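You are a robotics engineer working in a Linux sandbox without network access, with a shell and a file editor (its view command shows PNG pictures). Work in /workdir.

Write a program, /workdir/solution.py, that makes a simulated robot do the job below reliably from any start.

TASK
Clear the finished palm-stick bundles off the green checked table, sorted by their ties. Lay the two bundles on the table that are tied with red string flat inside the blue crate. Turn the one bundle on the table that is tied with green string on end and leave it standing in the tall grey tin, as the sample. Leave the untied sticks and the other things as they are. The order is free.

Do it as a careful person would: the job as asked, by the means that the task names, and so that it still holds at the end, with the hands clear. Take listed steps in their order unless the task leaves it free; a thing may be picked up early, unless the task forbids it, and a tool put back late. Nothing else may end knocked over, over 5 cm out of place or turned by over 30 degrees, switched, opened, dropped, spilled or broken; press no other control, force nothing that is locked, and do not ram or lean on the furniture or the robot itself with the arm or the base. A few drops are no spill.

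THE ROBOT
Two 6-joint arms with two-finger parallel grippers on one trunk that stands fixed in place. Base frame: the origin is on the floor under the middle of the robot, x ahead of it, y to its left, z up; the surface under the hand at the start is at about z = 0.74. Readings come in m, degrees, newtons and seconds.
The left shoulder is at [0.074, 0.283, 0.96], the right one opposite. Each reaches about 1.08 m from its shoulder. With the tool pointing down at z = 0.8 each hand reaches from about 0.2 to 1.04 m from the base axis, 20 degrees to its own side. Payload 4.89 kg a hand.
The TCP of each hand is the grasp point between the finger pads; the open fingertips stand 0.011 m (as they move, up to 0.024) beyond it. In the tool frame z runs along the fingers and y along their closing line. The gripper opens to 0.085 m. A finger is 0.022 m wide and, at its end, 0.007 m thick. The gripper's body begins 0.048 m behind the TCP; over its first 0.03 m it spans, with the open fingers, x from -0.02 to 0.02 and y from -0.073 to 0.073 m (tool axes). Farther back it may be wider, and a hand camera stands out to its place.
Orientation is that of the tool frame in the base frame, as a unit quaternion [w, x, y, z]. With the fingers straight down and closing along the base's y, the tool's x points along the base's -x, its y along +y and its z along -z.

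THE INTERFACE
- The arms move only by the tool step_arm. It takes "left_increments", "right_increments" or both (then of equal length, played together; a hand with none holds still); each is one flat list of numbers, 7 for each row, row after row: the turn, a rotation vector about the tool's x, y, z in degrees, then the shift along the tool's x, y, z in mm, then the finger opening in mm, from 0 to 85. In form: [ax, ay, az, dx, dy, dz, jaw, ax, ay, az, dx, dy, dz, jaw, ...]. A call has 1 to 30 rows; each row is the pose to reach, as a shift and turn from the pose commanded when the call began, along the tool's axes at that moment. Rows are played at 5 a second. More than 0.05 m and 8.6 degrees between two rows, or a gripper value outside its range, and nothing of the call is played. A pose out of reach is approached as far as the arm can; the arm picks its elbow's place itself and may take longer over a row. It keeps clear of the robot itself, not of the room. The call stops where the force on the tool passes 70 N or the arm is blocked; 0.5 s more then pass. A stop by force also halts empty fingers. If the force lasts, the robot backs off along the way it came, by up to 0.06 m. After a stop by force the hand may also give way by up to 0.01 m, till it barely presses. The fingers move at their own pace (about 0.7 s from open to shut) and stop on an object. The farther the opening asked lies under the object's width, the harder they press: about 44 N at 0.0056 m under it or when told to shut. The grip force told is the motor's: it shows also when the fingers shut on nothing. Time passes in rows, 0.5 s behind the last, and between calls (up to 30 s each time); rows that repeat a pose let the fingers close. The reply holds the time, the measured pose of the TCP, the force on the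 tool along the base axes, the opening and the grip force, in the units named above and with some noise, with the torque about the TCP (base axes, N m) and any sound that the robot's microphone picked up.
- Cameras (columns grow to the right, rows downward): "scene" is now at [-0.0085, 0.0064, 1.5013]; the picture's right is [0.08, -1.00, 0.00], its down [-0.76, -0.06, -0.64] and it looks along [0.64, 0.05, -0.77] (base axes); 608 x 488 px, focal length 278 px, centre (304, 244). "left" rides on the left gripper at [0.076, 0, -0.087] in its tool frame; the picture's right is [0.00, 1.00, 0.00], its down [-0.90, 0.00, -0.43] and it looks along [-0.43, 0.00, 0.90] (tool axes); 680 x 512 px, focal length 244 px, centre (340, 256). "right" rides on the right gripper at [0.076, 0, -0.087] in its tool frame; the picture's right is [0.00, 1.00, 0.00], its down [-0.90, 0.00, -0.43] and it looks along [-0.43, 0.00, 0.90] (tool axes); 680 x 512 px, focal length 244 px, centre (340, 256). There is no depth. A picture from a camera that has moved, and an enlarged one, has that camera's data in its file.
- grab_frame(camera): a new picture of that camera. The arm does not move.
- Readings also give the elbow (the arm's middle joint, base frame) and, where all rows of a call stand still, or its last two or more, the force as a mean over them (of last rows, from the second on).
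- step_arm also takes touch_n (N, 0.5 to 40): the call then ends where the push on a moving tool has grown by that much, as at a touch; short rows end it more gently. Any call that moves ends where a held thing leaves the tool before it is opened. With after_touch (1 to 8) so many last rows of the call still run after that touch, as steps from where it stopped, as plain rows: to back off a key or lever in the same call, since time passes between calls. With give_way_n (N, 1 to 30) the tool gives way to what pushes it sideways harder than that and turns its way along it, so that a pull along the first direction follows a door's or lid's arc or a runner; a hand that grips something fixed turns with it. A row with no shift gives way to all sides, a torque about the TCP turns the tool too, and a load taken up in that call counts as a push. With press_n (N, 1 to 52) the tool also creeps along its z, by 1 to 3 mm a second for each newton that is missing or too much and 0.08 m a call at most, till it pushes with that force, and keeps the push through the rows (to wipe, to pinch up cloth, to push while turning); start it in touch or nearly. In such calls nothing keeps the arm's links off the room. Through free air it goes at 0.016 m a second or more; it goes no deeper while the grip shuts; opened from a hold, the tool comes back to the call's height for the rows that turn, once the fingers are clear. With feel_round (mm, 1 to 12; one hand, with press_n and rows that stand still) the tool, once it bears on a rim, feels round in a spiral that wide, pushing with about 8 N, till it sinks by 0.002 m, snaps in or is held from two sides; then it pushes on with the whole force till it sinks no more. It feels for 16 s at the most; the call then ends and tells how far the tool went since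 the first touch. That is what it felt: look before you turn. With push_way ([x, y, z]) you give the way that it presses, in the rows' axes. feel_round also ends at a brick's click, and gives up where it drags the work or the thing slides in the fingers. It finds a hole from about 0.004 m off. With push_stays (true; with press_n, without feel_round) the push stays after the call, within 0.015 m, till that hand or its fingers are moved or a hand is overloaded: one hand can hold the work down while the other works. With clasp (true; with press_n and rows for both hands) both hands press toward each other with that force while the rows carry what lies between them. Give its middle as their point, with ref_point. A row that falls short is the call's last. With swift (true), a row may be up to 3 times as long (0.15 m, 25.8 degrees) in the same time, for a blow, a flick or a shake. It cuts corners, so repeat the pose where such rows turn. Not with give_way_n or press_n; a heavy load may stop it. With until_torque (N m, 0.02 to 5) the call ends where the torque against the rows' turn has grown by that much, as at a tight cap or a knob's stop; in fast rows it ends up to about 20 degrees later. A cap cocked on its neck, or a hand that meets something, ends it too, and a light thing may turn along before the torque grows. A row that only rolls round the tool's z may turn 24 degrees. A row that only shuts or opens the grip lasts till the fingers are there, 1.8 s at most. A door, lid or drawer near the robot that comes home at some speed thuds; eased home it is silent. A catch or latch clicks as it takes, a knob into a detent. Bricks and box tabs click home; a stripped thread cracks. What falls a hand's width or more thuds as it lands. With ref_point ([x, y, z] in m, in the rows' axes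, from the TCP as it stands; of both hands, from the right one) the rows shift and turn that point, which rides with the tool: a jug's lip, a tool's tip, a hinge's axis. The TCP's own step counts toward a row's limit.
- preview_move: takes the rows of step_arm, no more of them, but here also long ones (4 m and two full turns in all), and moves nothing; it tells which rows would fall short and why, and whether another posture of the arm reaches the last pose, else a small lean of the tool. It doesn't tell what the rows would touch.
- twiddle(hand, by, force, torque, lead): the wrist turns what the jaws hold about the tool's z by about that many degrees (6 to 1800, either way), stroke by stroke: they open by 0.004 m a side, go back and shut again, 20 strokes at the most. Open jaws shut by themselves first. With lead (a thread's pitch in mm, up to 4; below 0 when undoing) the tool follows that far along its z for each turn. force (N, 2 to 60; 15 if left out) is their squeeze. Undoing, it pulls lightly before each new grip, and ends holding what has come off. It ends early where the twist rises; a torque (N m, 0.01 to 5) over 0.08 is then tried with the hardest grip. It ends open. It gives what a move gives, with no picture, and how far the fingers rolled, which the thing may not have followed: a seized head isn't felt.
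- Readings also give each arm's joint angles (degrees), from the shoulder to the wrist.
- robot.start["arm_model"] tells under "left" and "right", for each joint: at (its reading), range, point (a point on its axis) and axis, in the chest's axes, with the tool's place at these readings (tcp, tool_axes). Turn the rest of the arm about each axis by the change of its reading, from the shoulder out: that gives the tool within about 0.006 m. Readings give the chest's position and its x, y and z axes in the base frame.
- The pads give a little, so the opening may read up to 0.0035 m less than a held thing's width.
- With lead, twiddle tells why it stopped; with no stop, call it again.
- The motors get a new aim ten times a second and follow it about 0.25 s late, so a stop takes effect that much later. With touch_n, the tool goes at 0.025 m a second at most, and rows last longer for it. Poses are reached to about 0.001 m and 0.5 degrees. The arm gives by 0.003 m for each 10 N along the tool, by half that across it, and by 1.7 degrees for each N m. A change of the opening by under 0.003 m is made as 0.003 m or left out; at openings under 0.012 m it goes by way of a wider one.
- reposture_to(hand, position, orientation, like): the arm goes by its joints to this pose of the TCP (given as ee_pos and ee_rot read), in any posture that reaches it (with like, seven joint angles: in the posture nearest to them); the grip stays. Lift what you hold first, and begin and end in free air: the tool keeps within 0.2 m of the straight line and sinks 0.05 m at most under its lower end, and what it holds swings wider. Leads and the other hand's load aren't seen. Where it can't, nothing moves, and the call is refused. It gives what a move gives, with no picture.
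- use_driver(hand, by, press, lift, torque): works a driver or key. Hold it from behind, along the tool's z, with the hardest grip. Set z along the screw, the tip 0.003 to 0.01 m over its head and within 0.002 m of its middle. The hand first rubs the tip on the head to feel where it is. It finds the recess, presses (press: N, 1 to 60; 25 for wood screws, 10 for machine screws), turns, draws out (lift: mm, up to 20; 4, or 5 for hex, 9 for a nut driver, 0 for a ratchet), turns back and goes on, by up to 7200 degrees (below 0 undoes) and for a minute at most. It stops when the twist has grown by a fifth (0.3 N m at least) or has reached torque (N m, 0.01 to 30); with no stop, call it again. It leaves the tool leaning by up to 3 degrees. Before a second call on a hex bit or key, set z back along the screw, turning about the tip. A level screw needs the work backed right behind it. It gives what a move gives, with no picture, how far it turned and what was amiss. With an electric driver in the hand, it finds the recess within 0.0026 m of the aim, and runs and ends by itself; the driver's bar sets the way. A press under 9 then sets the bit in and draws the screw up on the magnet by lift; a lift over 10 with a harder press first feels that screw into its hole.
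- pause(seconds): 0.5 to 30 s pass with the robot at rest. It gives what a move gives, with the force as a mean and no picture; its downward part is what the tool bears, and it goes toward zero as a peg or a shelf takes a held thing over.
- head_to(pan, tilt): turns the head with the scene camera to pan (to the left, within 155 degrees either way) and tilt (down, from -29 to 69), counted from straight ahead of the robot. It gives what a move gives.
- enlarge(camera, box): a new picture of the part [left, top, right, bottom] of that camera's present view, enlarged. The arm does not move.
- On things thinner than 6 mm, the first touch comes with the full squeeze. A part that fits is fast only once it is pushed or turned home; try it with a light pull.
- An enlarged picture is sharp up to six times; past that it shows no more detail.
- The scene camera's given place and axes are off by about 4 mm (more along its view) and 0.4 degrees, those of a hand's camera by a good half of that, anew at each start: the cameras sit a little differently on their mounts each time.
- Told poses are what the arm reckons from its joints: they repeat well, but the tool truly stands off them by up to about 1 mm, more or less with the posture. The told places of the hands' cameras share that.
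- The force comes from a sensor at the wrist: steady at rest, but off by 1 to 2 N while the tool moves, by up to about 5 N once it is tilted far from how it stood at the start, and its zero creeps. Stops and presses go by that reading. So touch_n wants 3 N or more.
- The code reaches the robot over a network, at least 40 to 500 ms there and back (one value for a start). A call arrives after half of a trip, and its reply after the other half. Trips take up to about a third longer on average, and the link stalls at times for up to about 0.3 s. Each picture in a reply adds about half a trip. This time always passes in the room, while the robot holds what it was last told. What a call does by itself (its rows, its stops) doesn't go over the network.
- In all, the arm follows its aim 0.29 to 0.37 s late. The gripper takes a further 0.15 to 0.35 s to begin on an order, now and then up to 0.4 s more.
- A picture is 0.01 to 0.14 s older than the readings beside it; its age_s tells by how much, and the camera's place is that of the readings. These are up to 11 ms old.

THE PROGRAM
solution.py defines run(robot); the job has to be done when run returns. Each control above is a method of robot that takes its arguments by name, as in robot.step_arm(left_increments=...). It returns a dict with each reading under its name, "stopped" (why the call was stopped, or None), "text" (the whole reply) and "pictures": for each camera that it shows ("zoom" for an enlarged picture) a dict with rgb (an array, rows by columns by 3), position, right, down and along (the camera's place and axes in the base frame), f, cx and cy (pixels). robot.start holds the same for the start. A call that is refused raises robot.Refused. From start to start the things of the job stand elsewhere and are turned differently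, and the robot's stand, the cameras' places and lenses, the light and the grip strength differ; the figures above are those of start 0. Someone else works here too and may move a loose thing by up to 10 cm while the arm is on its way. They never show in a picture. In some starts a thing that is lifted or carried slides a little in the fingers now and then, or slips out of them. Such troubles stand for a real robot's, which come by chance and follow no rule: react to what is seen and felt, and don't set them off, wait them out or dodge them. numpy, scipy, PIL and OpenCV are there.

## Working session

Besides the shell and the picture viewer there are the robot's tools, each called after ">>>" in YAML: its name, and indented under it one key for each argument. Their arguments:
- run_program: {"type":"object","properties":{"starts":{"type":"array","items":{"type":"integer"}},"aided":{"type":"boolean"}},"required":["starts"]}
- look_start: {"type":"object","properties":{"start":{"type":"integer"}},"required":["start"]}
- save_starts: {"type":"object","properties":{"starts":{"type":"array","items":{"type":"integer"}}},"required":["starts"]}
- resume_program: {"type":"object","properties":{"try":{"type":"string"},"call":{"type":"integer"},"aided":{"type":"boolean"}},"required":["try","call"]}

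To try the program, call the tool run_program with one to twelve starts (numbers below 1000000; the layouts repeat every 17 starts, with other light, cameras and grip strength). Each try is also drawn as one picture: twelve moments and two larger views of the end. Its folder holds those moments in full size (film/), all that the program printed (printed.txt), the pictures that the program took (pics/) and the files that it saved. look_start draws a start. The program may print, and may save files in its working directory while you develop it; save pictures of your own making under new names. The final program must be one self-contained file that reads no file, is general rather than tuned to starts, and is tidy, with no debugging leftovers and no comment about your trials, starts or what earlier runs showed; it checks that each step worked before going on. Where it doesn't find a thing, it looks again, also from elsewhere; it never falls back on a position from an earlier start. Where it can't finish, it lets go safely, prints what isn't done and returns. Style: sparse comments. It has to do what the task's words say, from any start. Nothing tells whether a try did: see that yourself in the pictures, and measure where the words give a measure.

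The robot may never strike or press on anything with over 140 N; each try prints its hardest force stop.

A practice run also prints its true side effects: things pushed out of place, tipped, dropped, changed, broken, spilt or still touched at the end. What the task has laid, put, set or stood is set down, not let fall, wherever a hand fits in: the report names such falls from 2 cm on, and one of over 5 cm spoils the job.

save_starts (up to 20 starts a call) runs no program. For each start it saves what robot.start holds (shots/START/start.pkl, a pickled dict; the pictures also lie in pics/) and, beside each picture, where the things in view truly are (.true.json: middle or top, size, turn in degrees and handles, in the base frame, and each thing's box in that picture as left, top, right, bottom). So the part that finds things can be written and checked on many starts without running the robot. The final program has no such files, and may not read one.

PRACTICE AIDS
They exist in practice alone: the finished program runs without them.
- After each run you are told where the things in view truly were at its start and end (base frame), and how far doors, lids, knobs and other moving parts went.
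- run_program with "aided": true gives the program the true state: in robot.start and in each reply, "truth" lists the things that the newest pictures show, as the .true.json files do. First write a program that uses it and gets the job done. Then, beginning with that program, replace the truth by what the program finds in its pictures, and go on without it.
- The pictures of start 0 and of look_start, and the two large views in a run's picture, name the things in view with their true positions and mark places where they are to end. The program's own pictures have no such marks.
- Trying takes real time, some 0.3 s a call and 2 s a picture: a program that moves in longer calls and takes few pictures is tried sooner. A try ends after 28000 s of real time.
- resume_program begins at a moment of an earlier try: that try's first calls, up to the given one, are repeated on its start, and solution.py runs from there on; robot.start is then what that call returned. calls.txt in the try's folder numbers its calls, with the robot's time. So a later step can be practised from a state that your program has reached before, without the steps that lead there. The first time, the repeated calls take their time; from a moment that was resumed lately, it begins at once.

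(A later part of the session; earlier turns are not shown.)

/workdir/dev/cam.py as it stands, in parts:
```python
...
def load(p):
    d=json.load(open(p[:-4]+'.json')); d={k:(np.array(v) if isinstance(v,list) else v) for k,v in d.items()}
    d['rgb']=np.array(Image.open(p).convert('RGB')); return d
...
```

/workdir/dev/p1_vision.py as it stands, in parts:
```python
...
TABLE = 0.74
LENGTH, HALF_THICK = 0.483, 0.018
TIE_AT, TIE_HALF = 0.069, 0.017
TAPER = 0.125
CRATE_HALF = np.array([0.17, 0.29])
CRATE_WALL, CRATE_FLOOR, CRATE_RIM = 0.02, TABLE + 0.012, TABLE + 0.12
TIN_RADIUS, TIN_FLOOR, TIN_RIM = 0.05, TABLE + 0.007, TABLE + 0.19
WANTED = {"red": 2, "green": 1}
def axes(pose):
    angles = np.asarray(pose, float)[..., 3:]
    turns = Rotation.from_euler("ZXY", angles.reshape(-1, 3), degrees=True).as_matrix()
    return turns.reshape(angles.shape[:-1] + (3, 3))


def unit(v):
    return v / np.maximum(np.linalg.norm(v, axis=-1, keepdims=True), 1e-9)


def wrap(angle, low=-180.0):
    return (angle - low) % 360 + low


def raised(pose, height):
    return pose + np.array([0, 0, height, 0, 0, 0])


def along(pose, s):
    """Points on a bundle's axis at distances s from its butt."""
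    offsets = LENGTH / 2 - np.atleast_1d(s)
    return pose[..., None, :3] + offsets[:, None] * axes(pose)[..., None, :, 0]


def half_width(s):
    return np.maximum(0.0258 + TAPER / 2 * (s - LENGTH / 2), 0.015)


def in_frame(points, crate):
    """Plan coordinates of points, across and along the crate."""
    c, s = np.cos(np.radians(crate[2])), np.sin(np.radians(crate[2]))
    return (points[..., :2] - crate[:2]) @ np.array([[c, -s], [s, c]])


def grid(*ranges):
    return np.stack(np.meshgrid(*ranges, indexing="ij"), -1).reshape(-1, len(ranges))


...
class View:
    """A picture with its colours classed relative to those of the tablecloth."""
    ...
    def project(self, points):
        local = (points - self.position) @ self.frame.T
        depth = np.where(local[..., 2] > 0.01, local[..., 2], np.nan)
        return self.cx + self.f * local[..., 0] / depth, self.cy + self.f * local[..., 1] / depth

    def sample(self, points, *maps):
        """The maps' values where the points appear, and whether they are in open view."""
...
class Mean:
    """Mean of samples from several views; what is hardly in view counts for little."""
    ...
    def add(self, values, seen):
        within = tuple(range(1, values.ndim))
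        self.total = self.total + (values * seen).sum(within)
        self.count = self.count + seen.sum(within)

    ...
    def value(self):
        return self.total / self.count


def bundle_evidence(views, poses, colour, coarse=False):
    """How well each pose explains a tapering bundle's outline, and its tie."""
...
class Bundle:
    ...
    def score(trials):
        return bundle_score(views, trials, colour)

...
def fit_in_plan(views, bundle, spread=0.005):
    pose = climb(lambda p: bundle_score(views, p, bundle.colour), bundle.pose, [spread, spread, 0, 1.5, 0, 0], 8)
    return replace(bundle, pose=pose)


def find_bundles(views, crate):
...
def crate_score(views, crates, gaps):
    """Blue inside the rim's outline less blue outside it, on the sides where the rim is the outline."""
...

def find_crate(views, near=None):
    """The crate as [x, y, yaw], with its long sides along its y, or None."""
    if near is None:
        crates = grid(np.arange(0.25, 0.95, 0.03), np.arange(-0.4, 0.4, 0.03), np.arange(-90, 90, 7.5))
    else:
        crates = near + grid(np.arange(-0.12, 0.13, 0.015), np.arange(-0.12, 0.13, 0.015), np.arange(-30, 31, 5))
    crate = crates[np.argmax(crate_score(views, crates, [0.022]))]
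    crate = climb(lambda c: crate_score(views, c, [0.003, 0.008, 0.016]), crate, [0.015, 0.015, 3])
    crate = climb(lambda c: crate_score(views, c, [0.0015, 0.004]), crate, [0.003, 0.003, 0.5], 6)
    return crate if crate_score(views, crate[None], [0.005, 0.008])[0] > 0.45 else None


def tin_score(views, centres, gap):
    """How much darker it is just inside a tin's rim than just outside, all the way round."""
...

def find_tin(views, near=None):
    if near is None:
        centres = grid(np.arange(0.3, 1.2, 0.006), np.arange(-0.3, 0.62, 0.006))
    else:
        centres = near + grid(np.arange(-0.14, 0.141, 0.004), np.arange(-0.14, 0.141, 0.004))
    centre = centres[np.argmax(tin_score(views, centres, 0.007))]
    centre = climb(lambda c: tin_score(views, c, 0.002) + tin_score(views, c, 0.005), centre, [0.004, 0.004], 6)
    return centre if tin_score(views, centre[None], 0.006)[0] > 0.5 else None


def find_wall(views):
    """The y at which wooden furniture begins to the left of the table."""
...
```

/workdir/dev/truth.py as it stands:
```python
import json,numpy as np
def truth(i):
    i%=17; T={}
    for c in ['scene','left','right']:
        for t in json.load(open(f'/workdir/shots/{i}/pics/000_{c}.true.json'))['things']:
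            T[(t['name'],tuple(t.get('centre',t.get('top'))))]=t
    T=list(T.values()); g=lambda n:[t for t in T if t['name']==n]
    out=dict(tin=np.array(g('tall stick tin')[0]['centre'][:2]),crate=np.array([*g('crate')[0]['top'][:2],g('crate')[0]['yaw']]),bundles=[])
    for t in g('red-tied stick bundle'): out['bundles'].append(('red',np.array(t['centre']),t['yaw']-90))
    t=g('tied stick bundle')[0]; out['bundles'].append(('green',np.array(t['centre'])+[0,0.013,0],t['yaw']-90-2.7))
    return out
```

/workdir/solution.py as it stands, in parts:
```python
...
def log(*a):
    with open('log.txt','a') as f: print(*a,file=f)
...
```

```bash
cd /workdir; sed -i 's/TIE_AT, TIE_HALF = 0.069, 0.017/TIE_AT, TIE_HALF = 0.066, 0.017/' dev/p1_vision.py; cat > dev/p2_motion.py <<'E'


# ---------------------------------------------------------------- moving

DOWN = np.diag([-1.0, 1.0, -1.0])
PINCH_HEIGHT = 0.009


class Setback(Exception):
    """A step did not work out, and the scene needs a fresh look."""


def as_pose(position, frame):
    yaw, roll, pitch = Rotation.from_matrix(frame).as_euler("ZXY", degrees=True)
    return np.array([*position, wrap(yaw, -200), roll, pitch])


def between(keys, step=0.045, turn=7.0):
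    """Poses through the key poses, starting and stopping gently at each."""
    path = []
    for a, b in zip(keys, keys[1:]):
        count = int(np.pi / 2 * max(np.linalg.norm((b - a)[:3]) / step, np.linalg.norm((b - a)[3:]) / turn)) + 1
        share = (1 - np.cos(np.pi * np.arange(1, count + 1) / count)) / 2
        path.extend(a + share[:, None] * (b - a))
    return np.array(path)


class Hand:
    def __init__(self, robot, side):
        self.robot, self.side, self.reading, self.jaw = robot, side, robot.start, 85.0

    @property
    def pose(self):
        w, x, y, z = self.reading[self.side + "_ee_rot"]
        return as_pose(self.reading[self.side + "_ee_pos"], Rotation.from_quat([x, y, z, w]).as_matrix() @ DOWN)

    @property
    def opening(self):
        return self.reading[self.side + "_opening"]

    def play(self, poses, **options):
        start = self.pose
        tool = axes(start) @ DOWN
        turns = Rotation.from_matrix(tool.T @ axes(poses) @ DOWN).as_rotvec(degrees=True)
        rows = np.column_stack([turns, (poses[:, :3] - start[:3]) @ tool * 1000, np.full(len(poses), self.jaw)])
        self.reading = self.robot.step_arm(**{self.side + "_increments": rows.ravel().tolist()}, **options)
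        return self.reading["stopped"]

    def follow(self, keys, step=0.045, **options):
        """Goes through the key poses; returns why it was stopped, or None."""
        path = between([self.pose, *keys], step)
        for part in np.array_split(path, -(-len(path) // 28)):
            stopped = self.play(np.vstack([part, part[-1]]), **options)
            if stopped:
                return stopped
        return None

    def go(self, *keys, step=0.045):
        stopped = self.follow(keys, step)
        if stopped:
            raise Setback(f"the {self.side} hand was stopped: {stopped}")
        if np.linalg.norm(self.pose[:3] - keys[-1][:3]) > 0.015:
            raise Setback(f"the {self.side} hand fell short of its aim")

    def feel(self, pose, force, step=0.01):
        """Moves until it touches something; returns whether it did."""
        return bool(self.follow([pose], step, touch_n=force))

    def set_jaw(self, opening):
        self.jaw = float(np.clip(opening * 1000, 0, 85))
        self.play(np.tile(self.pose, (5, 1)))

    def wait(self, seconds):
        self.reading = self.robot.pause(seconds=seconds)


class Arm:
    """The left arm's geometry: which hand poses it reaches, and the room that it takes up there."""

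    def __init__(self, model, chest):
        point, tcp = np.array(model["point"]) + chest, np.array(model["tcp"]) + chest
        hinge = np.array(model["axis"][1])
        self.base = point[0]
        self.upper, self.fore = (np.linalg.norm(np.cross(point[j] - point[i], hinge)) for i, j in ((1, 3), (3, 4)))
        self.side, self.across = (point[0] - point[5]) @ hinge, (point[4] - point[5]) @ hinge
        self.link = abs((tcp - point[5]) @ model["axis"][5])
        self.tool = (tcp - point[5]) @ model["tool_axes"][2]

    def spheres(self, poses, jaw):
        """Centres and radii of spheres that cover the arm, the last two at the fingertips; None if out of reach."""
        frame, vertical = axes(poses) @ DOWN, np.array([0, 0, 1.0])
        pointing = frame[..., 2]
        wrist = poses[:, :3] - self.tool * pointing
        offset = (wrist - self.base)[:, :2]
        bearing = np.arctan2(offset[:, 1], offset[:, 0]) + np.arcsin(
            np.minimum(self.side / np.linalg.norm(offset, axis=1), 1))
        ahead = np.column_stack([np.cos(bearing), np.sin(bearing), 0 * bearing])
        hinge = np.cross(vertical, ahead)
        link = np.cross(pointing, hinge)
        bend = np.linalg.norm(link, axis=1)
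        link = unit(link)
        knuckle = wrist - self.link * link
        forearm_end = knuckle + self.across * hinge
        out, up = ((forearm_end - self.base) * ahead).sum(1), forearm_end[:, 2] - self.base[2]
        reach = np.hypot(out, up)
        twist = np.degrees(np.arccos(np.clip(-(link * frame[..., 0]).sum(1), -1, 1)))
        if reach.max() > self.upper + self.fore - 0.008 or out.min() < 0.12 or bend.min() < 0.3 or twist.max() > 171:
            return None
        rise = np.arctan2(up, out) + np.arccos((self.upper ** 2 + reach ** 2 - self.fore ** 2) / (2 * self.upper * reach))
        elbow = self.base + self.upper * (np.cos(rise)[:, None] * ahead + np.sin(rise)[:, None] * vertical)
        parts = [(elbow + share * (forearm_end - elbow), radius)
                 for share, radius in ((0, 0.065), (0.3, 0.055), (0.55, 0.055), (0.8, 0.055), (1, 0.07))]
        parts += [((forearm_end + knuckle) / 2, 0.05), (knuckle - 0.02 * link, 0.055),
                  (wrist - 0.02 * pointing, 0.055), (wrist + 0.06 * pointing, 0.05)]
        finger = jaw / 2 + 0.004
        on_hand = [(0, 0, -0.11, 0.045), (0.076, 0, -0.087, 0.025), (0, 0.05, -0.065, 0.025), (0, -0.05, -0.065, 0.025),
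                   (0, finger + 0.005, -0.03, 0.014), (0, -finger - 0.005, -0.03, 0.014),
                   (0, finger, 0.004, 0.008), (0, -finger, 0.004, 0.008)]
        parts += [(poses[:, :3] + frame @ np.array(sphere[:3]), sphere[3]) for sphere in on_hand]
        return np.stack([centre for centre, _ in parts], 1), np.array([radius for _, radius in parts])


@dataclass(eq=False)
class Grip:
    """How a bundle sits in the hand: the distance from its butt, and its axes in the hand's."""
    at: float
    turn: np.ndarray
    opening: float

    def hand(self, bundle):
        frame = axes(bundle)
        return as_pose(bundle[:3] + frame @ [LENGTH / 2 - self.at, 0, PINCH_HEIGHT], frame @ self.turn.T)

    def bundle(self, hand):
        frame = axes(hand) @ self.turn
        return as_pose(hand[:3] - frame @ [LENGTH / 2 - self.at, 0, PINCH_HEIGHT], frame)

    def spine(self, hands, s):
        local = np.column_stack([self.at - s, 0 * s, np.full(len(s), -PINCH_HEIGHT)]) @ self.turn.T
        return hands[:, None, :3] + local @ axes(hands).transpose(0, 2, 1)


def outside(flat, above):
    """Distance from an upright prism, given the distances from its outline and above its top."""
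    return np.hypot(np.maximum(flat, 0), np.maximum(above, 0)) + np.minimum(np.maximum(flat, above), 0)


def upright(place, butt_height, yaw, lean=0.0):
    pose = np.array([*place, butt_height, yaw, lean, 90.0])
    pose[:3] -= axes(pose)[:, 0] * LENGTH / 2
    return pose
E
cat > dev/p3_job.py <<'E'


# ---------------------------------------------------------------- the job

SURVEY = np.array([[0.45, -0.03, 1.28, 0, 0, 0], [0.62, -0.03, 1.30, 0, 0, 0],
                   [0.72, 0.02, 1.22, 0, 0, -16], [0.70, 0.20, 1.25, 0, 0, -20]])
SECOND_SURVEY = np.array([[0.50, 0.22, 1.30, 0, 0, 0], [0.78, 0.12, 1.12, 0, 0, -20],
                          [0.60, -0.12, 1.25, -30, 0, -10], [0.38, 0.05, 1.25, 0, 0, 12]])
WATCH = np.array([0.78, -0.28, 1.27, -90, 0, 58])
TURNING_PLACE = (0.74, 0.17)
CARRY_HEIGHT = CRATE_RIM + 0.06
OVER_TIN = TIN_RIM + 0.06
SLOT, LEAN, HOVER = 0.055, -7.0, 0.07
LEAST_GAP, AMPLE_GAP = 0.004, 0.02
SPINE = np.linspace(0.02, 0.445, 12)


class Job:
    def __init__(self, robot):
        self.robot = robot
        self.left, self.right = Hand(robot, "left"), Hand(robot, "right")
        self.arm = Arm(robot.start["arm_model"]["left"], np.array(robot.start["chest position"]))
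        self.cloth = {}
        self.crate = self.tin = self.grip = self.held = None
        self.wall = np.inf
        self.bundles, self.free_places, self.slots_used = [], [], []
        self.tin_bias = np.zeros(2)
        self.standing = self.width_was_off = False

    # ---- looking

    def look(self, camera, box=None):
        if box is None:
            picture = self.robot.grab_frame(camera=camera)["pictures"][camera]
        else:
            picture = self.robot.enlarge(camera=camera, box=box)["pictures"]["zoom"]
        return View(picture, camera != "scene", self.cloth.get(camera))

    def look_over_table(self, poses):
        views = []
        for pose in poses:
            if self.clearance([pose, pose], 0.085) > LEAST_GAP:
                self.left.go(pose)
                views.append(self.look("left", [80, 0, 600, 392]))
        return views

    def survey(self):
        views = []
        for poses in (SURVEY, SECOND_SURVEY):
            views += self.look_over_table(poses)
            self.cloth.setdefault("left", np.median([view.cloth for view in views], 0))
            self.wall = min(self.wall, find_wall(views))
            self.crate = find_crate(views)
            if self.standing:
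                self.standing = self.tin_is_filled(views)
            if not self.standing:
                self.tin = find_tin(views)
            self.bundles = find_bundles(views, self.crate)
            self.standing = self.standing and not self.of_colour("green")
            if self.crate is not None and self.tin is not None and len(self.bundles) + self.standing == sum(WANTED.values()):
                break
        if not self.free_places:
            self.free_places = [b.pose for b in self.bundles if not self.over_crate(b)]

    def of_colour(self, colour):
        return [b for b in self.bundles if b.colour == colour]

    def over_crate(self, bundle):
        return self.crate is not None and (abs(in_frame(along(bundle.pose, SPINE), self.crate)) < CRATE_HALF).all(1).any()

    def flat_in_crate(self, bundle):
        ends = along(bundle.pose, [0.02, LENGTH - 0.02])
        return (self.crate is not None and (abs(in_frame(ends, self.crate)) < CRATE_HALF - CRATE_WALL).all()
                and ends[:, 2].max() < CRATE_FLOOR + HALF_THICK + 0.015)

    def was_laid(self, bundle):
        return self.flat_in_crate(bundle) and any(
            abs(in_frame(bundle.pose, self.crate)[0] * np.sign(np.cos(np.radians(self.crate[2] - yaw))) - slot) < 0.03
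            for slot, yaw in self.slots_used)

    def tin_is_filled(self, views):
        """Whether the tin stands where it stood, with sticks coming out of its mouth."""
        tin = find_tin(views, self.tin, least=0.3)
        if tin is None:
            return False
        mouth = grid(np.arange(-0.04, 0.041, 0.004), np.arange(-0.04, 0.041, 0.004), [0.0])
        mouth = mouth[np.linalg.norm(mouth, axis=1) < 0.04] + [*tin, TIN_RIM]
        sticks = Mean(20.0)
        for view in views:
            (stick,), seen = view.sample(mouth[None], view.stick)
            sticks.add(stick, seen)
        return sticks.value[0] > 0.1

    def watch_tin(self):
        """An enlarged view of the tin and the air above it from the right hand."""
        u, v = self.watcher.project(np.array([*self.tin, TIN_RIM + 0.04]))
        left, top = int(np.clip(u - 110, 0, 460)), int(np.clip(v - 83, 0, 346))
        return self.look("right", [left, top, left + 220, top + 166])

    def tin_has_moved(self, view):
        tin = find_tin([view], self.tin - self.tin_bias, least=0.35)
        if tin is None:
            raise Setback("the tin is not in sight")
        moved = np.linalg.norm(tin + self.tin_bias - self.tin) > 0.012
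        if moved:
            self.tin = tin + self.tin_bias
        return moved

    def crate_has_moved(self, views):
        crate = find_crate(views, self.crate, least=0.3)
        if crate is None:
            raise Setback("the crate is not in sight")
        moved = np.linalg.norm((crate - self.crate)[:2]) > 0.015 or abs(crate[2] - self.crate[2]) > 3
        if moved:
            self.crate = crate
        return moved

    def regard_grip(self, views):
        """Updates the grip: the taper tells how far the bundle slid, the pictures how it turned."""
        self.check_held()
        at = self.grip.at + (self.left.opening - self.grip.opening) / TAPER
        grip, hand = Grip(at, self.grip.turn, self.left.opening), self.left.pose
        turns = grid(np.arange(-7, 7.1, 1.0), [0.0], np.arange(-24, 24.1, 1.0))
        grips = [replace(grip, turn=grip.turn @ turn) for turn in axes(np.hstack([0 * turns, turns]))]
        outline, tie = bundle_evidence(views, np.array([g.bundle(hand) for g in grips]), self.held.colour)
        best = np.argmax(0.3 * outline + tie - 0.004 * np.linalg.norm(turns, axis=1))
        self.grip = grips[best] if tie[best] > 0.25 else grip

    # ---- planning

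    def room(self, points, with_tin=True):
        """Distance of points from the furniture, the crate's walls and the tin."""
        gaps = self.wall - points[..., 1]
        if self.crate is not None:
            beyond = abs(in_frame(points, self.crate)) - CRATE_HALF + CRATE_WALL / 2
            from_wall = abs(outside(beyond[..., 0], beyond[..., 1])) - CRATE_WALL / 2
            gaps = np.minimum(gaps, outside(from_wall, points[..., 2] - CRATE_RIM))
        if self.tin is not None and with_tin:
            radius, top = (0.11, TIN_FLOOR + LENGTH) if self.standing else (TIN_RADIUS, TIN_RIM)
            from_tin = np.linalg.norm(points[..., :2] - self.tin, axis=-1) - radius
            gaps = np.minimum(gaps, outside(from_tin, points[..., 2] - top))
        return gaps

    def clearance(self, keys, jaw, grip=None, neighbours=()):
        """The least gap between the arm, with what it holds, and the things around it."""
        path = between(keys)
        arm = self.arm.spheres(path, jaw)
        if arm is None:
            return -1.0
        centres, radii = arm
        gaps = [self.room(centres) - radii, (centres[..., 2] - radii - TABLE)[:, :-4]]
        for other in neighbours:
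            apart = np.linalg.norm(centres[:, -8:, None] - along(other.pose, SPINE), axis=-1)
            gaps.append(apart - radii[-8:, None] - half_width(SPINE))
        if grip is not None:
            spine = grip.spine(path, SPINE)
            on_end = spine[:, -1, 2] - spine[:, 0, 2] > 0.4
            gaps += [self.room(spine[chosen], with_tin) - half_width(SPINE)
                     for chosen, with_tin in ((on_end, False), (~on_end, True)) if chosen.any()]
        return min(gap.min() for gap in gaps)

    def laying_routes(self, start, places):
        for place in places:
            above = np.array([*place[:2], CARRY_HEIGHT, *place[3:]])
            yield [above, place]
            yield [np.array([*TURNING_PLACE, CARRY_HEIGHT + 0.05, *start[3:]]),
                   np.array([*TURNING_PLACE, CARRY_HEIGHT + 0.05, *place[3:]]), above, place]

    def crate_routes(self, start, slots):
        across = np.array([np.cos(np.radians(self.crate[2])), np.sin(np.radians(self.crate[2]))])
        return self.laying_routes(start, [
            np.array([*(self.crate[:2] + slot * across), CRATE_FLOOR + HALF_THICK, self.crate[2] + turn, 0, 0])
            for slot in slots for turn in (-90, 90)])

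    def table_routes(self, start, bundle):
        taken = [along(b.pose, SPINE) for b in self.bundles if b is not bundle]
        return self.laying_routes(start, [
            place for place in sorted(self.free_places, key=lambda p: abs(p[1] - TURNING_PLACE[1]))
            if all(np.linalg.norm(along(place, SPINE)[:, None] - other, axis=-1).min() > 0.09 for other in taken)])

    def tin_routes(self, start):
        for yaw in (-128, -118, -138, -108, -148):
            turning = [np.array([*TURNING_PLACE, CARRY_HEIGHT + 0.04, -50, 0, 10]), upright(TURNING_PLACE, OVER_TIN, yaw)]
            seating = [upright(self.tin, OVER_TIN, yaw), upright(self.tin, TIN_FLOOR, yaw, LEAN)]
            yield seating if start[5] > 60 else turning + seating

    def best_route(self, grip, start, routes):
        """The first route of bundle poses with ample room, else the roomiest; and its least gap."""
        best = (-1.0, None)
        for route in routes(start):
            gap = self.clearance([grip.hand(pose) for pose in [start, *route]], grip.opening + 0.02, grip)
            best = max(best, (gap, route), key=lambda pair: pair[0])
            if gap >= AMPLE_GAP:
                break
        return best

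    def lifted(self, pose):
        height = max(CARRY_HEIGHT + LENGTH / 2 * abs(np.sin(np.radians(pose[5]))), pose[2] + 0.04)
        return raised(pose, height - pose[2])

    def plan_pick(self, bundle, routes, for_tin=False):
        """A grip and a finger opening from which one of the routes can be run, or None."""
        tilts, flips, place = ((22, 15, 8), (0,), 0.255) if for_tin else ((15, 8, 22, 0, -8, -16, -25), (0, 180), 0.247)
        options = [(0.001 * k + 0.1 * abs(shift) + 0.00002 * flip + 0.3 * (0.085 - jaw), tilt, flip, place + shift, jaw)
                   for (k, tilt), flip, shift, jaw in product(
                       enumerate(tilts), flips, (0, 0.015, -0.015, 0.035) + (() if for_tin else (-0.04, 0.06)), (0.085, 0.068))]
        neighbours = [b for b in self.bundles if b is not bundle]
        best, best_value, start = None, -1.0, self.lifted(bundle.pose)
        for cost, tilt, flip, at, jaw in sorted(options):
            if best_value >= AMPLE_GAP - cost:
                break
            grip = Grip(at, axes([0, 0, 0, 0, 0, tilt]) @ axes([0, 0, 0, flip, 0, 0]), 2 * half_width(at))
            gap = self.clearance([grip.hand(start), grip.hand(bundle.pose)], jaw, neighbours=neighbours)
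            if gap > LEAST_GAP and gap - cost > best_value:
                gap = min(gap, AMPLE_GAP, self.best_route(grip, start, routes)[0])
                if gap > LEAST_GAP and gap - cost > best_value:
                    best, best_value = (grip, jaw), gap - cost
        return best

    def route(self, routes):
        gap, route = self.best_route(self.grip, self.grip.bundle(self.left.pose), routes)
        if gap < 0:
            raise Setback("there is no clear way to carry the bundle")
        return route

    # ---- handling

    def check_held(self):
        if self.left.opening < 0.02:
            raise Setback("the bundle slipped out of the fingers")

    def carry(self, poses, step=0.045):
        self.left.go(*[self.grip.hand(pose) for pose in poses], step=step)
        self.check_held()

    def lower(self, pose, force, step=0.01):
        """Lowers the bundle until it touches; returns how far above the pose it ended."""
        aim = self.grip.hand(pose)
        self.left.feel(aim, force, step)
        self.check_held()
        return self.left.pose[2] - aim[2]

    def pick(self, bundle, grip, jaw):
        self.left.jaw = jaw * 1000
        self.left.go(grip.hand(self.lifted(bundle.pose)), grip.hand(raised(bundle.pose, HOVER)))
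        view = self.look("left")
        seen = fit_in_plan([view], bundle)
        frame = axes(bundle.pose)
        aside = (seen.pose - bundle.pose)[:3] @ frame[:, 1]
        if bundle_evidence([view], seen.pose[None], bundle.colour)[0][0] < 0.35 or abs(aside) > 0.015:
            raise Setback("the bundle is no longer where it was seen")
        pose = np.array([*(bundle.pose[:3] + aside * frame[:, 1]), *seen.pose[3:]])
        self.left.go(grip.hand(raised(pose, HOVER - 0.015)))
        self.left.feel(grip.hand(pose), 5)
        if self.left.pose[2] - grip.hand(pose)[2] > 0.008:
            raise Setback("the fingers met something on the way down")
        self.left.set_jaw(0)
        tolerance, self.width_was_off = 0.02 if self.width_was_off else 0.003, False
        if abs(self.left.opening - grip.opening) > tolerance:
            self.width_was_off = True
            raise Setback("the fingers did not close on the bundle's middle")
        self.grip, self.held = replace(grip, opening=self.left.opening), bundle
        self.carry([self.lifted(pose)], step=0.03)

    def let_go(self, opening):
        self.left.set_jaw(opening)
        self.grip = self.held = None

    def set_down(self, place):
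        """Lowers the bundle to the place and lets go; lifts it again if it touches too early."""
        if self.lower(raised(place, 0.02), 6) > 0.01 or self.lower(raised(place, -0.012), 4, 0.004) > 0.027:
            self.carry([self.lifted(place)])
            return False
        self.let_go(self.left.opening + 0.022)
        self.left.go(raised(self.left.pose, self.lifted(place)[2] - place[2]))
        return True

    def lay_on_table(self):
        bundle = self.held
        route = self.route(lambda start: self.table_routes(start, bundle))
        self.carry(route[:-1])
        if not self.set_down(route[-1]):
            raise Setback("the place on the table is not free")

    def lay_in_crate(self, slots):
        for _ in range(4):
            route = self.route(lambda start: self.crate_routes(start, slots))
            self.carry(route[:-1])
            close = self.look("left")
            self.regard_grip([close])
            if self.crate_has_moved([close, self.look("scene")]):
                continue
            self.carry(route[-2:-1])
            if self.set_down(route[-1]):
                self.slots_used.append((in_frame(route[-1], self.crate)[0], self.crate[2]))
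                return
        raise Setback("the bundle would not go into the crate")

    def seat_in_tin(self):
        """One try at lowering the upright bundle to the tin's floor; returns its yaw if it got there."""
        route = self.route(self.tin_routes)
        self.carry(route[:-1])
        yaw, view = route[-1][3], self.watch_tin()
        self.regard_grip([self.look("left"), view])
        if self.tin_has_moved(view):
            return None
        above = upright(self.tin, OVER_TIN, yaw)
        self.carry([above])
        if self.lower(upright(self.tin, TIN_RIM - 0.04, yaw), 4) < 0.01 and not self.tin_has_moved(self.watch_tin()):
            self.lower(upright(self.tin, TIN_FLOOR + 0.03, yaw), 6)
            if self.lower(upright(self.tin, TIN_FLOOR - 0.025, yaw), 4, 0.004) < 0.06:
                return yaw
        self.carry([above])
        return None

    def stand_in_tin(self):
        yaw = None
        for _ in range(5):
            yaw = self.seat_in_tin()
            if yaw is not None:
                break
        else:
            raise Setback("the bundle would not go into the tin")
        butt = along(self.grip.bundle(self.left.pose), 0.0)[0]
        self.carry([upright(butt[:2], butt[2] + 0.003, yaw, LEAN)], step=0.01)
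        self.let_go(0.085)
        self.standing = True
        self.withdraw()

    def withdraw(self):
        """Takes the open hand out of the way: back along the fingers if it lies level, then up."""
        pose = self.left.pose
        if pose[5] > 45:
            back = pose + np.r_[axes(pose)[:, 2] * 0.13, 0, 0, 0]
            self.left.go(back, step=0.025)
            self.left.go(np.array([*(back[:2] + TURNING_PLACE) / 2 - [0.05, 0.03], 1.2, pose[3], 0, pose[5]]),
                         np.array([0.55, 0.08, 1.25, -50, 0, 10]))
        elif pose[2] < CARRY_HEIGHT:
            self.left.go(raised(pose, CARRY_HEIGHT - pose[2]))
        self.left.jaw = 85.0

    def recover(self):
        """Gets the hand empty and clear after a setback."""
        self.left.wait(1.0)
        if self.grip is not None and self.left.opening > 0.02:
            pose = self.grip.bundle(self.left.pose)
            if pose[5] > 60:
                self.carry([raised(pose, max(OVER_TIN + LENGTH / 2 - pose[2], 0)), upright(TURNING_PLACE, OVER_TIN, pose[3]),
                            np.array([*TURNING_PLACE, CARRY_HEIGHT + 0.04, -50, 0, 10])])
            elif pose[2] < CARRY_HEIGHT:
                self.carry([self.lifted(pose)])
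            self.lay_on_table()
        elif self.left.jaw == 0:
            self.let_go(0.075)
        self.withdraw()

    # ---- the order of work

    def free_slots(self, bundle):
        others = [in_frame(along(b.pose, SPINE), self.crate) for b in self.bundles if b is not bundle and self.over_crate(b)]
        return [slot for slot in np.array([-1, 1, -1.35, 1.35]) * SLOT * np.sign(np.cos(np.radians(self.crate[2])))
                if all(abs(other[:, 0] - slot).min() > 0.08 for other in others)]

    def move_next(self):
        """Moves one bundle on towards its place; returns False if there is none that can be moved."""
        reds = [b for b in self.of_colour("red") if self.crate is not None and not self.was_laid(b)]
        for bundle in sorted(reds, key=lambda b: (not self.over_crate(b), -round(b.pose[2], 2), b.pose[1])):
            slots = self.free_slots(bundle)
            plan = self.plan_pick(bundle, lambda start: self.crate_routes(start, slots))
            if plan:
                self.pick(bundle, *plan)
                self.lay_in_crate(slots)
                return True
        for bundle in self.of_colour("green") if self.tin is not None else []:
            plan = self.plan_pick(bundle, self.tin_routes, for_tin=True)
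            if plan:
                tin = find_tin([self.watch_tin()], self.tin, least=0.35)
                if tin is not None and np.linalg.norm(self.tin - tin) < 0.025:
                    self.tin_bias = self.tin - tin
                self.pick(bundle, *plan)
                self.stand_in_tin()
                return True
            plan = self.plan_pick(bundle, lambda start: self.table_routes(start, bundle))
            if plan:
                self.pick(bundle, *plan)
                self.lay_on_table()
                return True
        return False

    def undone(self):
        missing = WANTED["red"] - sum(self.flat_in_crate(b) for b in self.of_colour("red"))
        return ([f"{missing} red-tied bundle(s) not flat in the crate"] if missing else []) + (
            [] if self.standing else ["the green-tied bundle not standing in the tin"])

    def work(self):
        self.robot.head_to(pan=0, tilt=55)
        self.right.go(WATCH)
        self.watcher = self.look("right")
        self.cloth["right"] = self.watcher.cloth
        for _ in range(12):
            try:
                self.survey()
                if not self.move_next():
                    return
                self.left.jaw = 85.0
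            except Setback as setback:
                print("Setback:", setback)
                self.recover()
        self.survey()


def run(robot):
    job = Job(robot)
    job.work()
    undone = job.undone()
    print("Not done: " + "; ".join(undone) if undone else "Done: red ties in the crate, green tie in the tin.")
E
python3 - <<'E'
s=open('/workdir/dev/p1_vision.py').read()
s=s.replace("def find_crate(views, near=None):","def find_crate(views, near=None, least=0.45):").replace("[0.005, 0.008])[0] > 0.45","[0.005, 0.008])[0] > least")
s=s.replace("def find_tin(views, near=None):","def find_tin(views, near=None, least=0.5):").replace("0.006)[0] > 0.5 else","0.006)[0] > least else")
open('/workdir/dev/p1_vision.py','w').write(s)
E
cat > dev/hook_log.py <<'E'


# ======== development logging ========
import time as _time
np.set_printoptions(precision=3, suppress=True, linewidth=200)
def _log(*a):
    with open('log.txt','a') as f: print(*a,file=f)
_T={}
_CUR={}
class _Spy:
    def __init__(s,r): s._r=r; s.start=r.start; s.Refused=r.Refused; s.t=0; s.n=0; s.pics=0
    def __getattr__(s,n):
        f=getattr(s._r,n)
        def g(**k):
            r=f(**k); s.t=r.get('t',s.t); s.n+=1
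            if r.get('pictures'): _T['now']=r.get('truth') or []; s.pics+=1
            if r.get('stopped') and 'as was asked' not in r['stopped']: _log('   STOP',s.t,r['stopped'][:150])
            return r
        return g
def _truth(sub):
    return [(t.get('centre',t.get('top')),t.get('yaw'),t.get('tilt')) for t in _T.get('now',[]) if t['name']==sub]
def _wrap(name,after):
    f=getattr(Job,name)
    def g(self,*a,**k):
        _CUR['job']=self; t0=_time.process_time()
        r=f(self,*a,**k); _log(f'[{self.robot.t:.0f}s c{self.robot.n} p{self.robot.pics} cpu{_time.process_time()-t0:.1f}]',name,after(self,a,r)); return r
    setattr(Job,name,g)
def _ang(g): return as_pose([0,0,0],g.turn)[3:].round(1)
_wrap('survey',lambda s,a,r: f'crate {s.crate} tin {s.tin} wall {s.wall:.3f} standing {s.standing} '+' '.join(f'{b.colour}{b.pose[[0,1,2]]}{b.pose[[3,5]].round(1)}{b.score:.2f}' for b in s.bundles))
_wrap('plan_pick',lambda s,a,r: r and f'{a[0].colour} at {r[0].at:.3f} turn {_ang(r[0])} jaw {r[1]}')
_wrap('pick',lambda s,a,r: f'opening {s.left.opening} expected {a[1].opening:.4f}')
_wrap('regard_grip',lambda s,a,r: f'at {s.grip.at:.3f} turn {_ang(s.grip)} est {s.grip.bundle(s.left.pose)} true {[t for t in _truth("red-tied stick bundle" if s.held.colour=="red" else "tied stick bundle") if t[0][2]>0.8]}')
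_wrap('crate_has_moved',lambda s,a,r: f'{r} {s.crate} seen {_CUR.get("find_crate")}')
_wrap('tin_has_moved',lambda s,a,r: f'{r} {s.tin} bias {s.tin_bias} seen {_CUR.get("find_tin")}')
_wrap('lower',lambda s,a,r: f'{r:.4f} z {s.left.pose[2]:.4f} op {s.left.opening}')
_wrap('tin_is_filled',lambda s,a,r: f'{r} {_CUR.get("find_tin")}')
_wrap('recover',lambda s,a,r: '')
def _keep(name,score):
    f=globals()[name]
    def g(views,*a,**k):
        r=f(views,*a,**k); _CUR[name]=(r,None if r is None else round(float(score(views,r)),2)); return r
    globals()[name]=g
_keep('find_tin',lambda v,r: tin_score(v,r[None],0.006)[0])
_keep('find_crate',lambda v,r: crate_score(v,r[None],[0.005,0.008])[0])
_init=Setback.__init__
def _si(s,*a): _log('   SETBACK',*a); _init(s,*a)
Setback.__init__=_si
_run=run
def run(robot):
    _run(_Spy(robot))
    _log('UNDONE',_CUR['job'].undone())
E
cat > dev/build.sh <<'E'
#!/bin/bash
# usage: build.sh [hook files...]
cd /workdir; cat dev/p1_vision.py dev/p2_motion.py dev/p3_job.py "$@" > solution.py; python3 -m pyflakes solution.py 2>/dev/null; python3 -c "import ast;ast.parse(open('solution.py').read())"
E
chmod +x dev/build.sh; dev/build.sh dev/hook_log.py
cat > dev/plan_test.py <<'E'
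import sys,pickle,time; sys.path.insert(0,'dev'); sys.path.insert(0,'.')
from solution import *
from truth import truth
import solution; solution._log=lambda *a:None
class R: start=pickle.load(open('shots/0/start.pkl','rb')); t=n=pics=0
for i in range(17):
    T=truth(i); j=Job(R); j.tin=T['tin']; j.crate=np.array([*T['crate'][:2],0.]); 
    j.bundles=[Bundle(c,np.array([*p,y+(2.7 if c=='green' else 0),0,0])) for c,p,y in T['bundles']]
    j.wall=0.545 if min(b.pose[1] for b in j.bundles)<0.06 else 0.595
    s=f'{i} '+str([round(float(j.clearance([p,p],.085)),2) for p in np.vstack([SURVEY,SECOND_SURVEY])] if i<1 else '')
    for b,sl in zip(sorted(j.bundles,key=lambda b:(b.colour!='red',b.pose[1])),([-.055],[.055],None)):
        t0=time.time()
        routes=(lambda st:j.crate_routes(st,sl)) if sl else j.tin_routes
        p=j.plan_pick(b,routes,not sl)
        if p:
            g=j.best_route(p[0],j.lifted(b.pose),routes)
            s+=f' | at {p[0].at:.3f} {as_pose([0,0,0],p[0].turn)[[3,5]].round()} jaw {p[1]} gap {j.clearance([p[0].hand(j.lifted(b.pose)),p[0].hand(b.pose)],p[1]):.3f} {g[0]:.3f} n{len(g[1])} yaw {g[1][-1][3]:.0f} {time.time()-t0:.1f}s'
        else: s+=' | NONE'
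        j.bundles.remove(b)
    print(s)
E
python3 dev/plan_test.py
```

```text
0 [0.18, -1.0, 0.2, 0.13, 0.11, 0.16, 0.26, 0.13] | at 0.247 [ 0. 15.] jaw 0.085 gap 0.065 0.020 n2 yaw -90 0.0s | at 0.247 [ 0. 15.] jaw 0.085 gap 0.048 0.020 n2 yaw -90 0.0s | at 0.255 [ 0. 22.] jaw 0.085 gap 0.055 0.049 n4 yaw -128 0.0s
1  | at 0.247 [ 0. 15.] jaw 0.085 gap 0.034 0.020 n2 yaw -90 0.0s | at 0.247 [ 0. -8.] jaw 0.085 gap 0.021 0.020 n2 yaw -90 0.0s | at 0.255 [ 0. 22.] jaw 0.085 gap 0.055 0.044 n4 yaw -128 0.0s
2  | at 0.247 [ 0. 15.] jaw 0.085 gap 0.065 0.020 n2 yaw -90 0.0s | at 0.247 [ 0. 15.] jaw 0.085 gap 0.041 0.020 n2 yaw -90 0.0s | at 0.255 [ 0. 22.] jaw 0.085 gap 0.055 0.029 n4 yaw -128 0.0s
3  | at 0.247 [ 0. 15.] jaw 0.085 gap 0.065 0.020 n2 yaw -90 0.0s | at 0.247 [ 0. 15.] jaw 0.085 gap 0.041 0.020 n2 yaw -90 0.0s | at 0.255 [ 0. 22.] jaw 0.085 gap 0.055 0.031 n4 yaw -128 0.0s
4  | at 0.247 [ 0. 15.] jaw 0.085 gap 0.045 0.020 n2 yaw -90 0.0s | at 0.247 [ 0. -8.] jaw 0.085 gap 0.024 0.020 n2 yaw -90 0.0s | at 0.255 [ 0. 22.] jaw 0.085 gap 0.055 0.031 n4 yaw -128 0.0s
5  | at 0.247 [ 0. 15.] jaw 0.085 gap 0.021 0.020 n2 yaw -90 0.0s | at 0.247 [ 0. -8.] jaw 0.085 gap 0.021 0.020 n2 yaw -90 0.0s | at 0.255 [ 0. 22.] jaw 0.085 gap 0.055 0.050 n4 yaw -128 0.0s
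6  | at 0.247 [ 0. 15.] jaw 0.085 gap 0.065 0.020 n2 yaw -90 0.0s | at 0.247 [ 0. 15.] jaw 0.085 gap 0.033 0.020 n2 yaw -90 0.0s | at 0.255 [ 0. 22.] jaw 0.085 gap 0.055 0.028 n4 yaw -128 0.0s
7  | at 0.247 [ 0. 15.] jaw 0.085 gap 0.065 0.020 n2 yaw -90 0.0s | at 0.247 [ 0. 15.] jaw 0.085 gap 0.039 0.020 n2 yaw -90 0.0s | at 0.255 [ 0. 22.] jaw 0.085 gap 0.055 0.033 n4 yaw -128 0.0s
8  | at 0.247 [ 0. 15.] jaw 0.085 gap 0.031 0.020 n2 yaw -90 0.0s | at 0.247 [ 0. -8.] jaw 0.085 gap 0.021 0.020 n2 yaw -90 0.0s | at 0.255 [ 0. 22.] jaw 0.085 gap 0.055 0.049 n4 yaw -128 0.0s
9  | at 0.247 [ 0. 15.] jaw 0.085 gap 0.065 0.020 n2 yaw -90 0.0s | at 0.247 [ 0. 15.] jaw 0.085 gap 0.041 0.020 n2 yaw -90 0.0s | at 0.255 [ 0. 22.] jaw 0.085 gap 0.055 0.049 n4 yaw -128 0.0s
10  | at 0.247 [ 0. 15.] jaw 0.085 gap 0.065 0.020 n2 yaw -90 0.0s | at 0.247 [ 0. 15.] jaw 0.085 gap 0.041 0.020 n2 yaw -90 0.0s | at 0.255 [ 0. 22.] jaw 0.085 gap 0.055 0.054 n4 yaw -128 0.0s
11  | at 0.247 [ 0. 15.] jaw 0.085 gap 0.040 0.020 n2 yaw -90 0.0s | at 0.247 [ 0. -8.] jaw 0.085 gap 0.021 0.020 n2 yaw -90 0.0s | at 0.255 [ 0. 22.] jaw 0.085 gap 0.055 0.049 n4 yaw -128 0.0s
12  | at 0.247 [ 0. 15.] jaw 0.085 gap 0.065 0.020 n2 yaw -90 0.0s | at 0.247 [ 0. 15.] jaw 0.085 gap 0.025 0.020 n2 yaw -90 0.0s | at 0.255 [ 0. 22.] jaw 0.085 gap 0.055 0.043 n4 yaw -128 0.0s
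13  | at 0.247 [ 0. 15.] jaw 0.085 gap 0.065 0.020 n2 yaw -90 0.0s | at 0.247 [ 0. 15.] jaw 0.085 gap 0.041 0.020 n2 yaw -90 0.0s | at 0.255 [ 0. 22.] jaw 0.085 gap 0.055 0.044 n4 yaw -128 0.0s
14  | at 0.247 [0. 8.] jaw 0.085 gap 0.023 0.020 n2 yaw -90 0.0s | at 0.247 [ 0. -8.] jaw 0.085 gap 0.021 0.020 n2 yaw -90 0.0s | at 0.255 [ 0. 22.] jaw 0.085 gap 0.055 0.049 n4 yaw -128 0.0s
15  | at 0.247 [ 0. 15.] jaw 0.085 gap 0.065 0.020 n2 yaw -90 0.0s | at 0.247 [ 0. 15.] jaw 0.085 gap 0.041 0.020 n2 yaw -90 0.0s | at 0.255 [ 0. 22.] jaw 0.085 gap 0.055 0.049 n4 yaw -128 0.0s
16  | at 0.247 [ 0. 15.] jaw 0.085 gap 0.024 0.020 n2 yaw -90 0.0s | at 0.247 [ 0. -8.] jaw 0.085 gap 0.021 0.020 n2 yaw -90 0.0s | at 0.255 [ 0. 22.] jaw 0.085 gap 0.055 0.054 n4 yaw -128 0.0s
```

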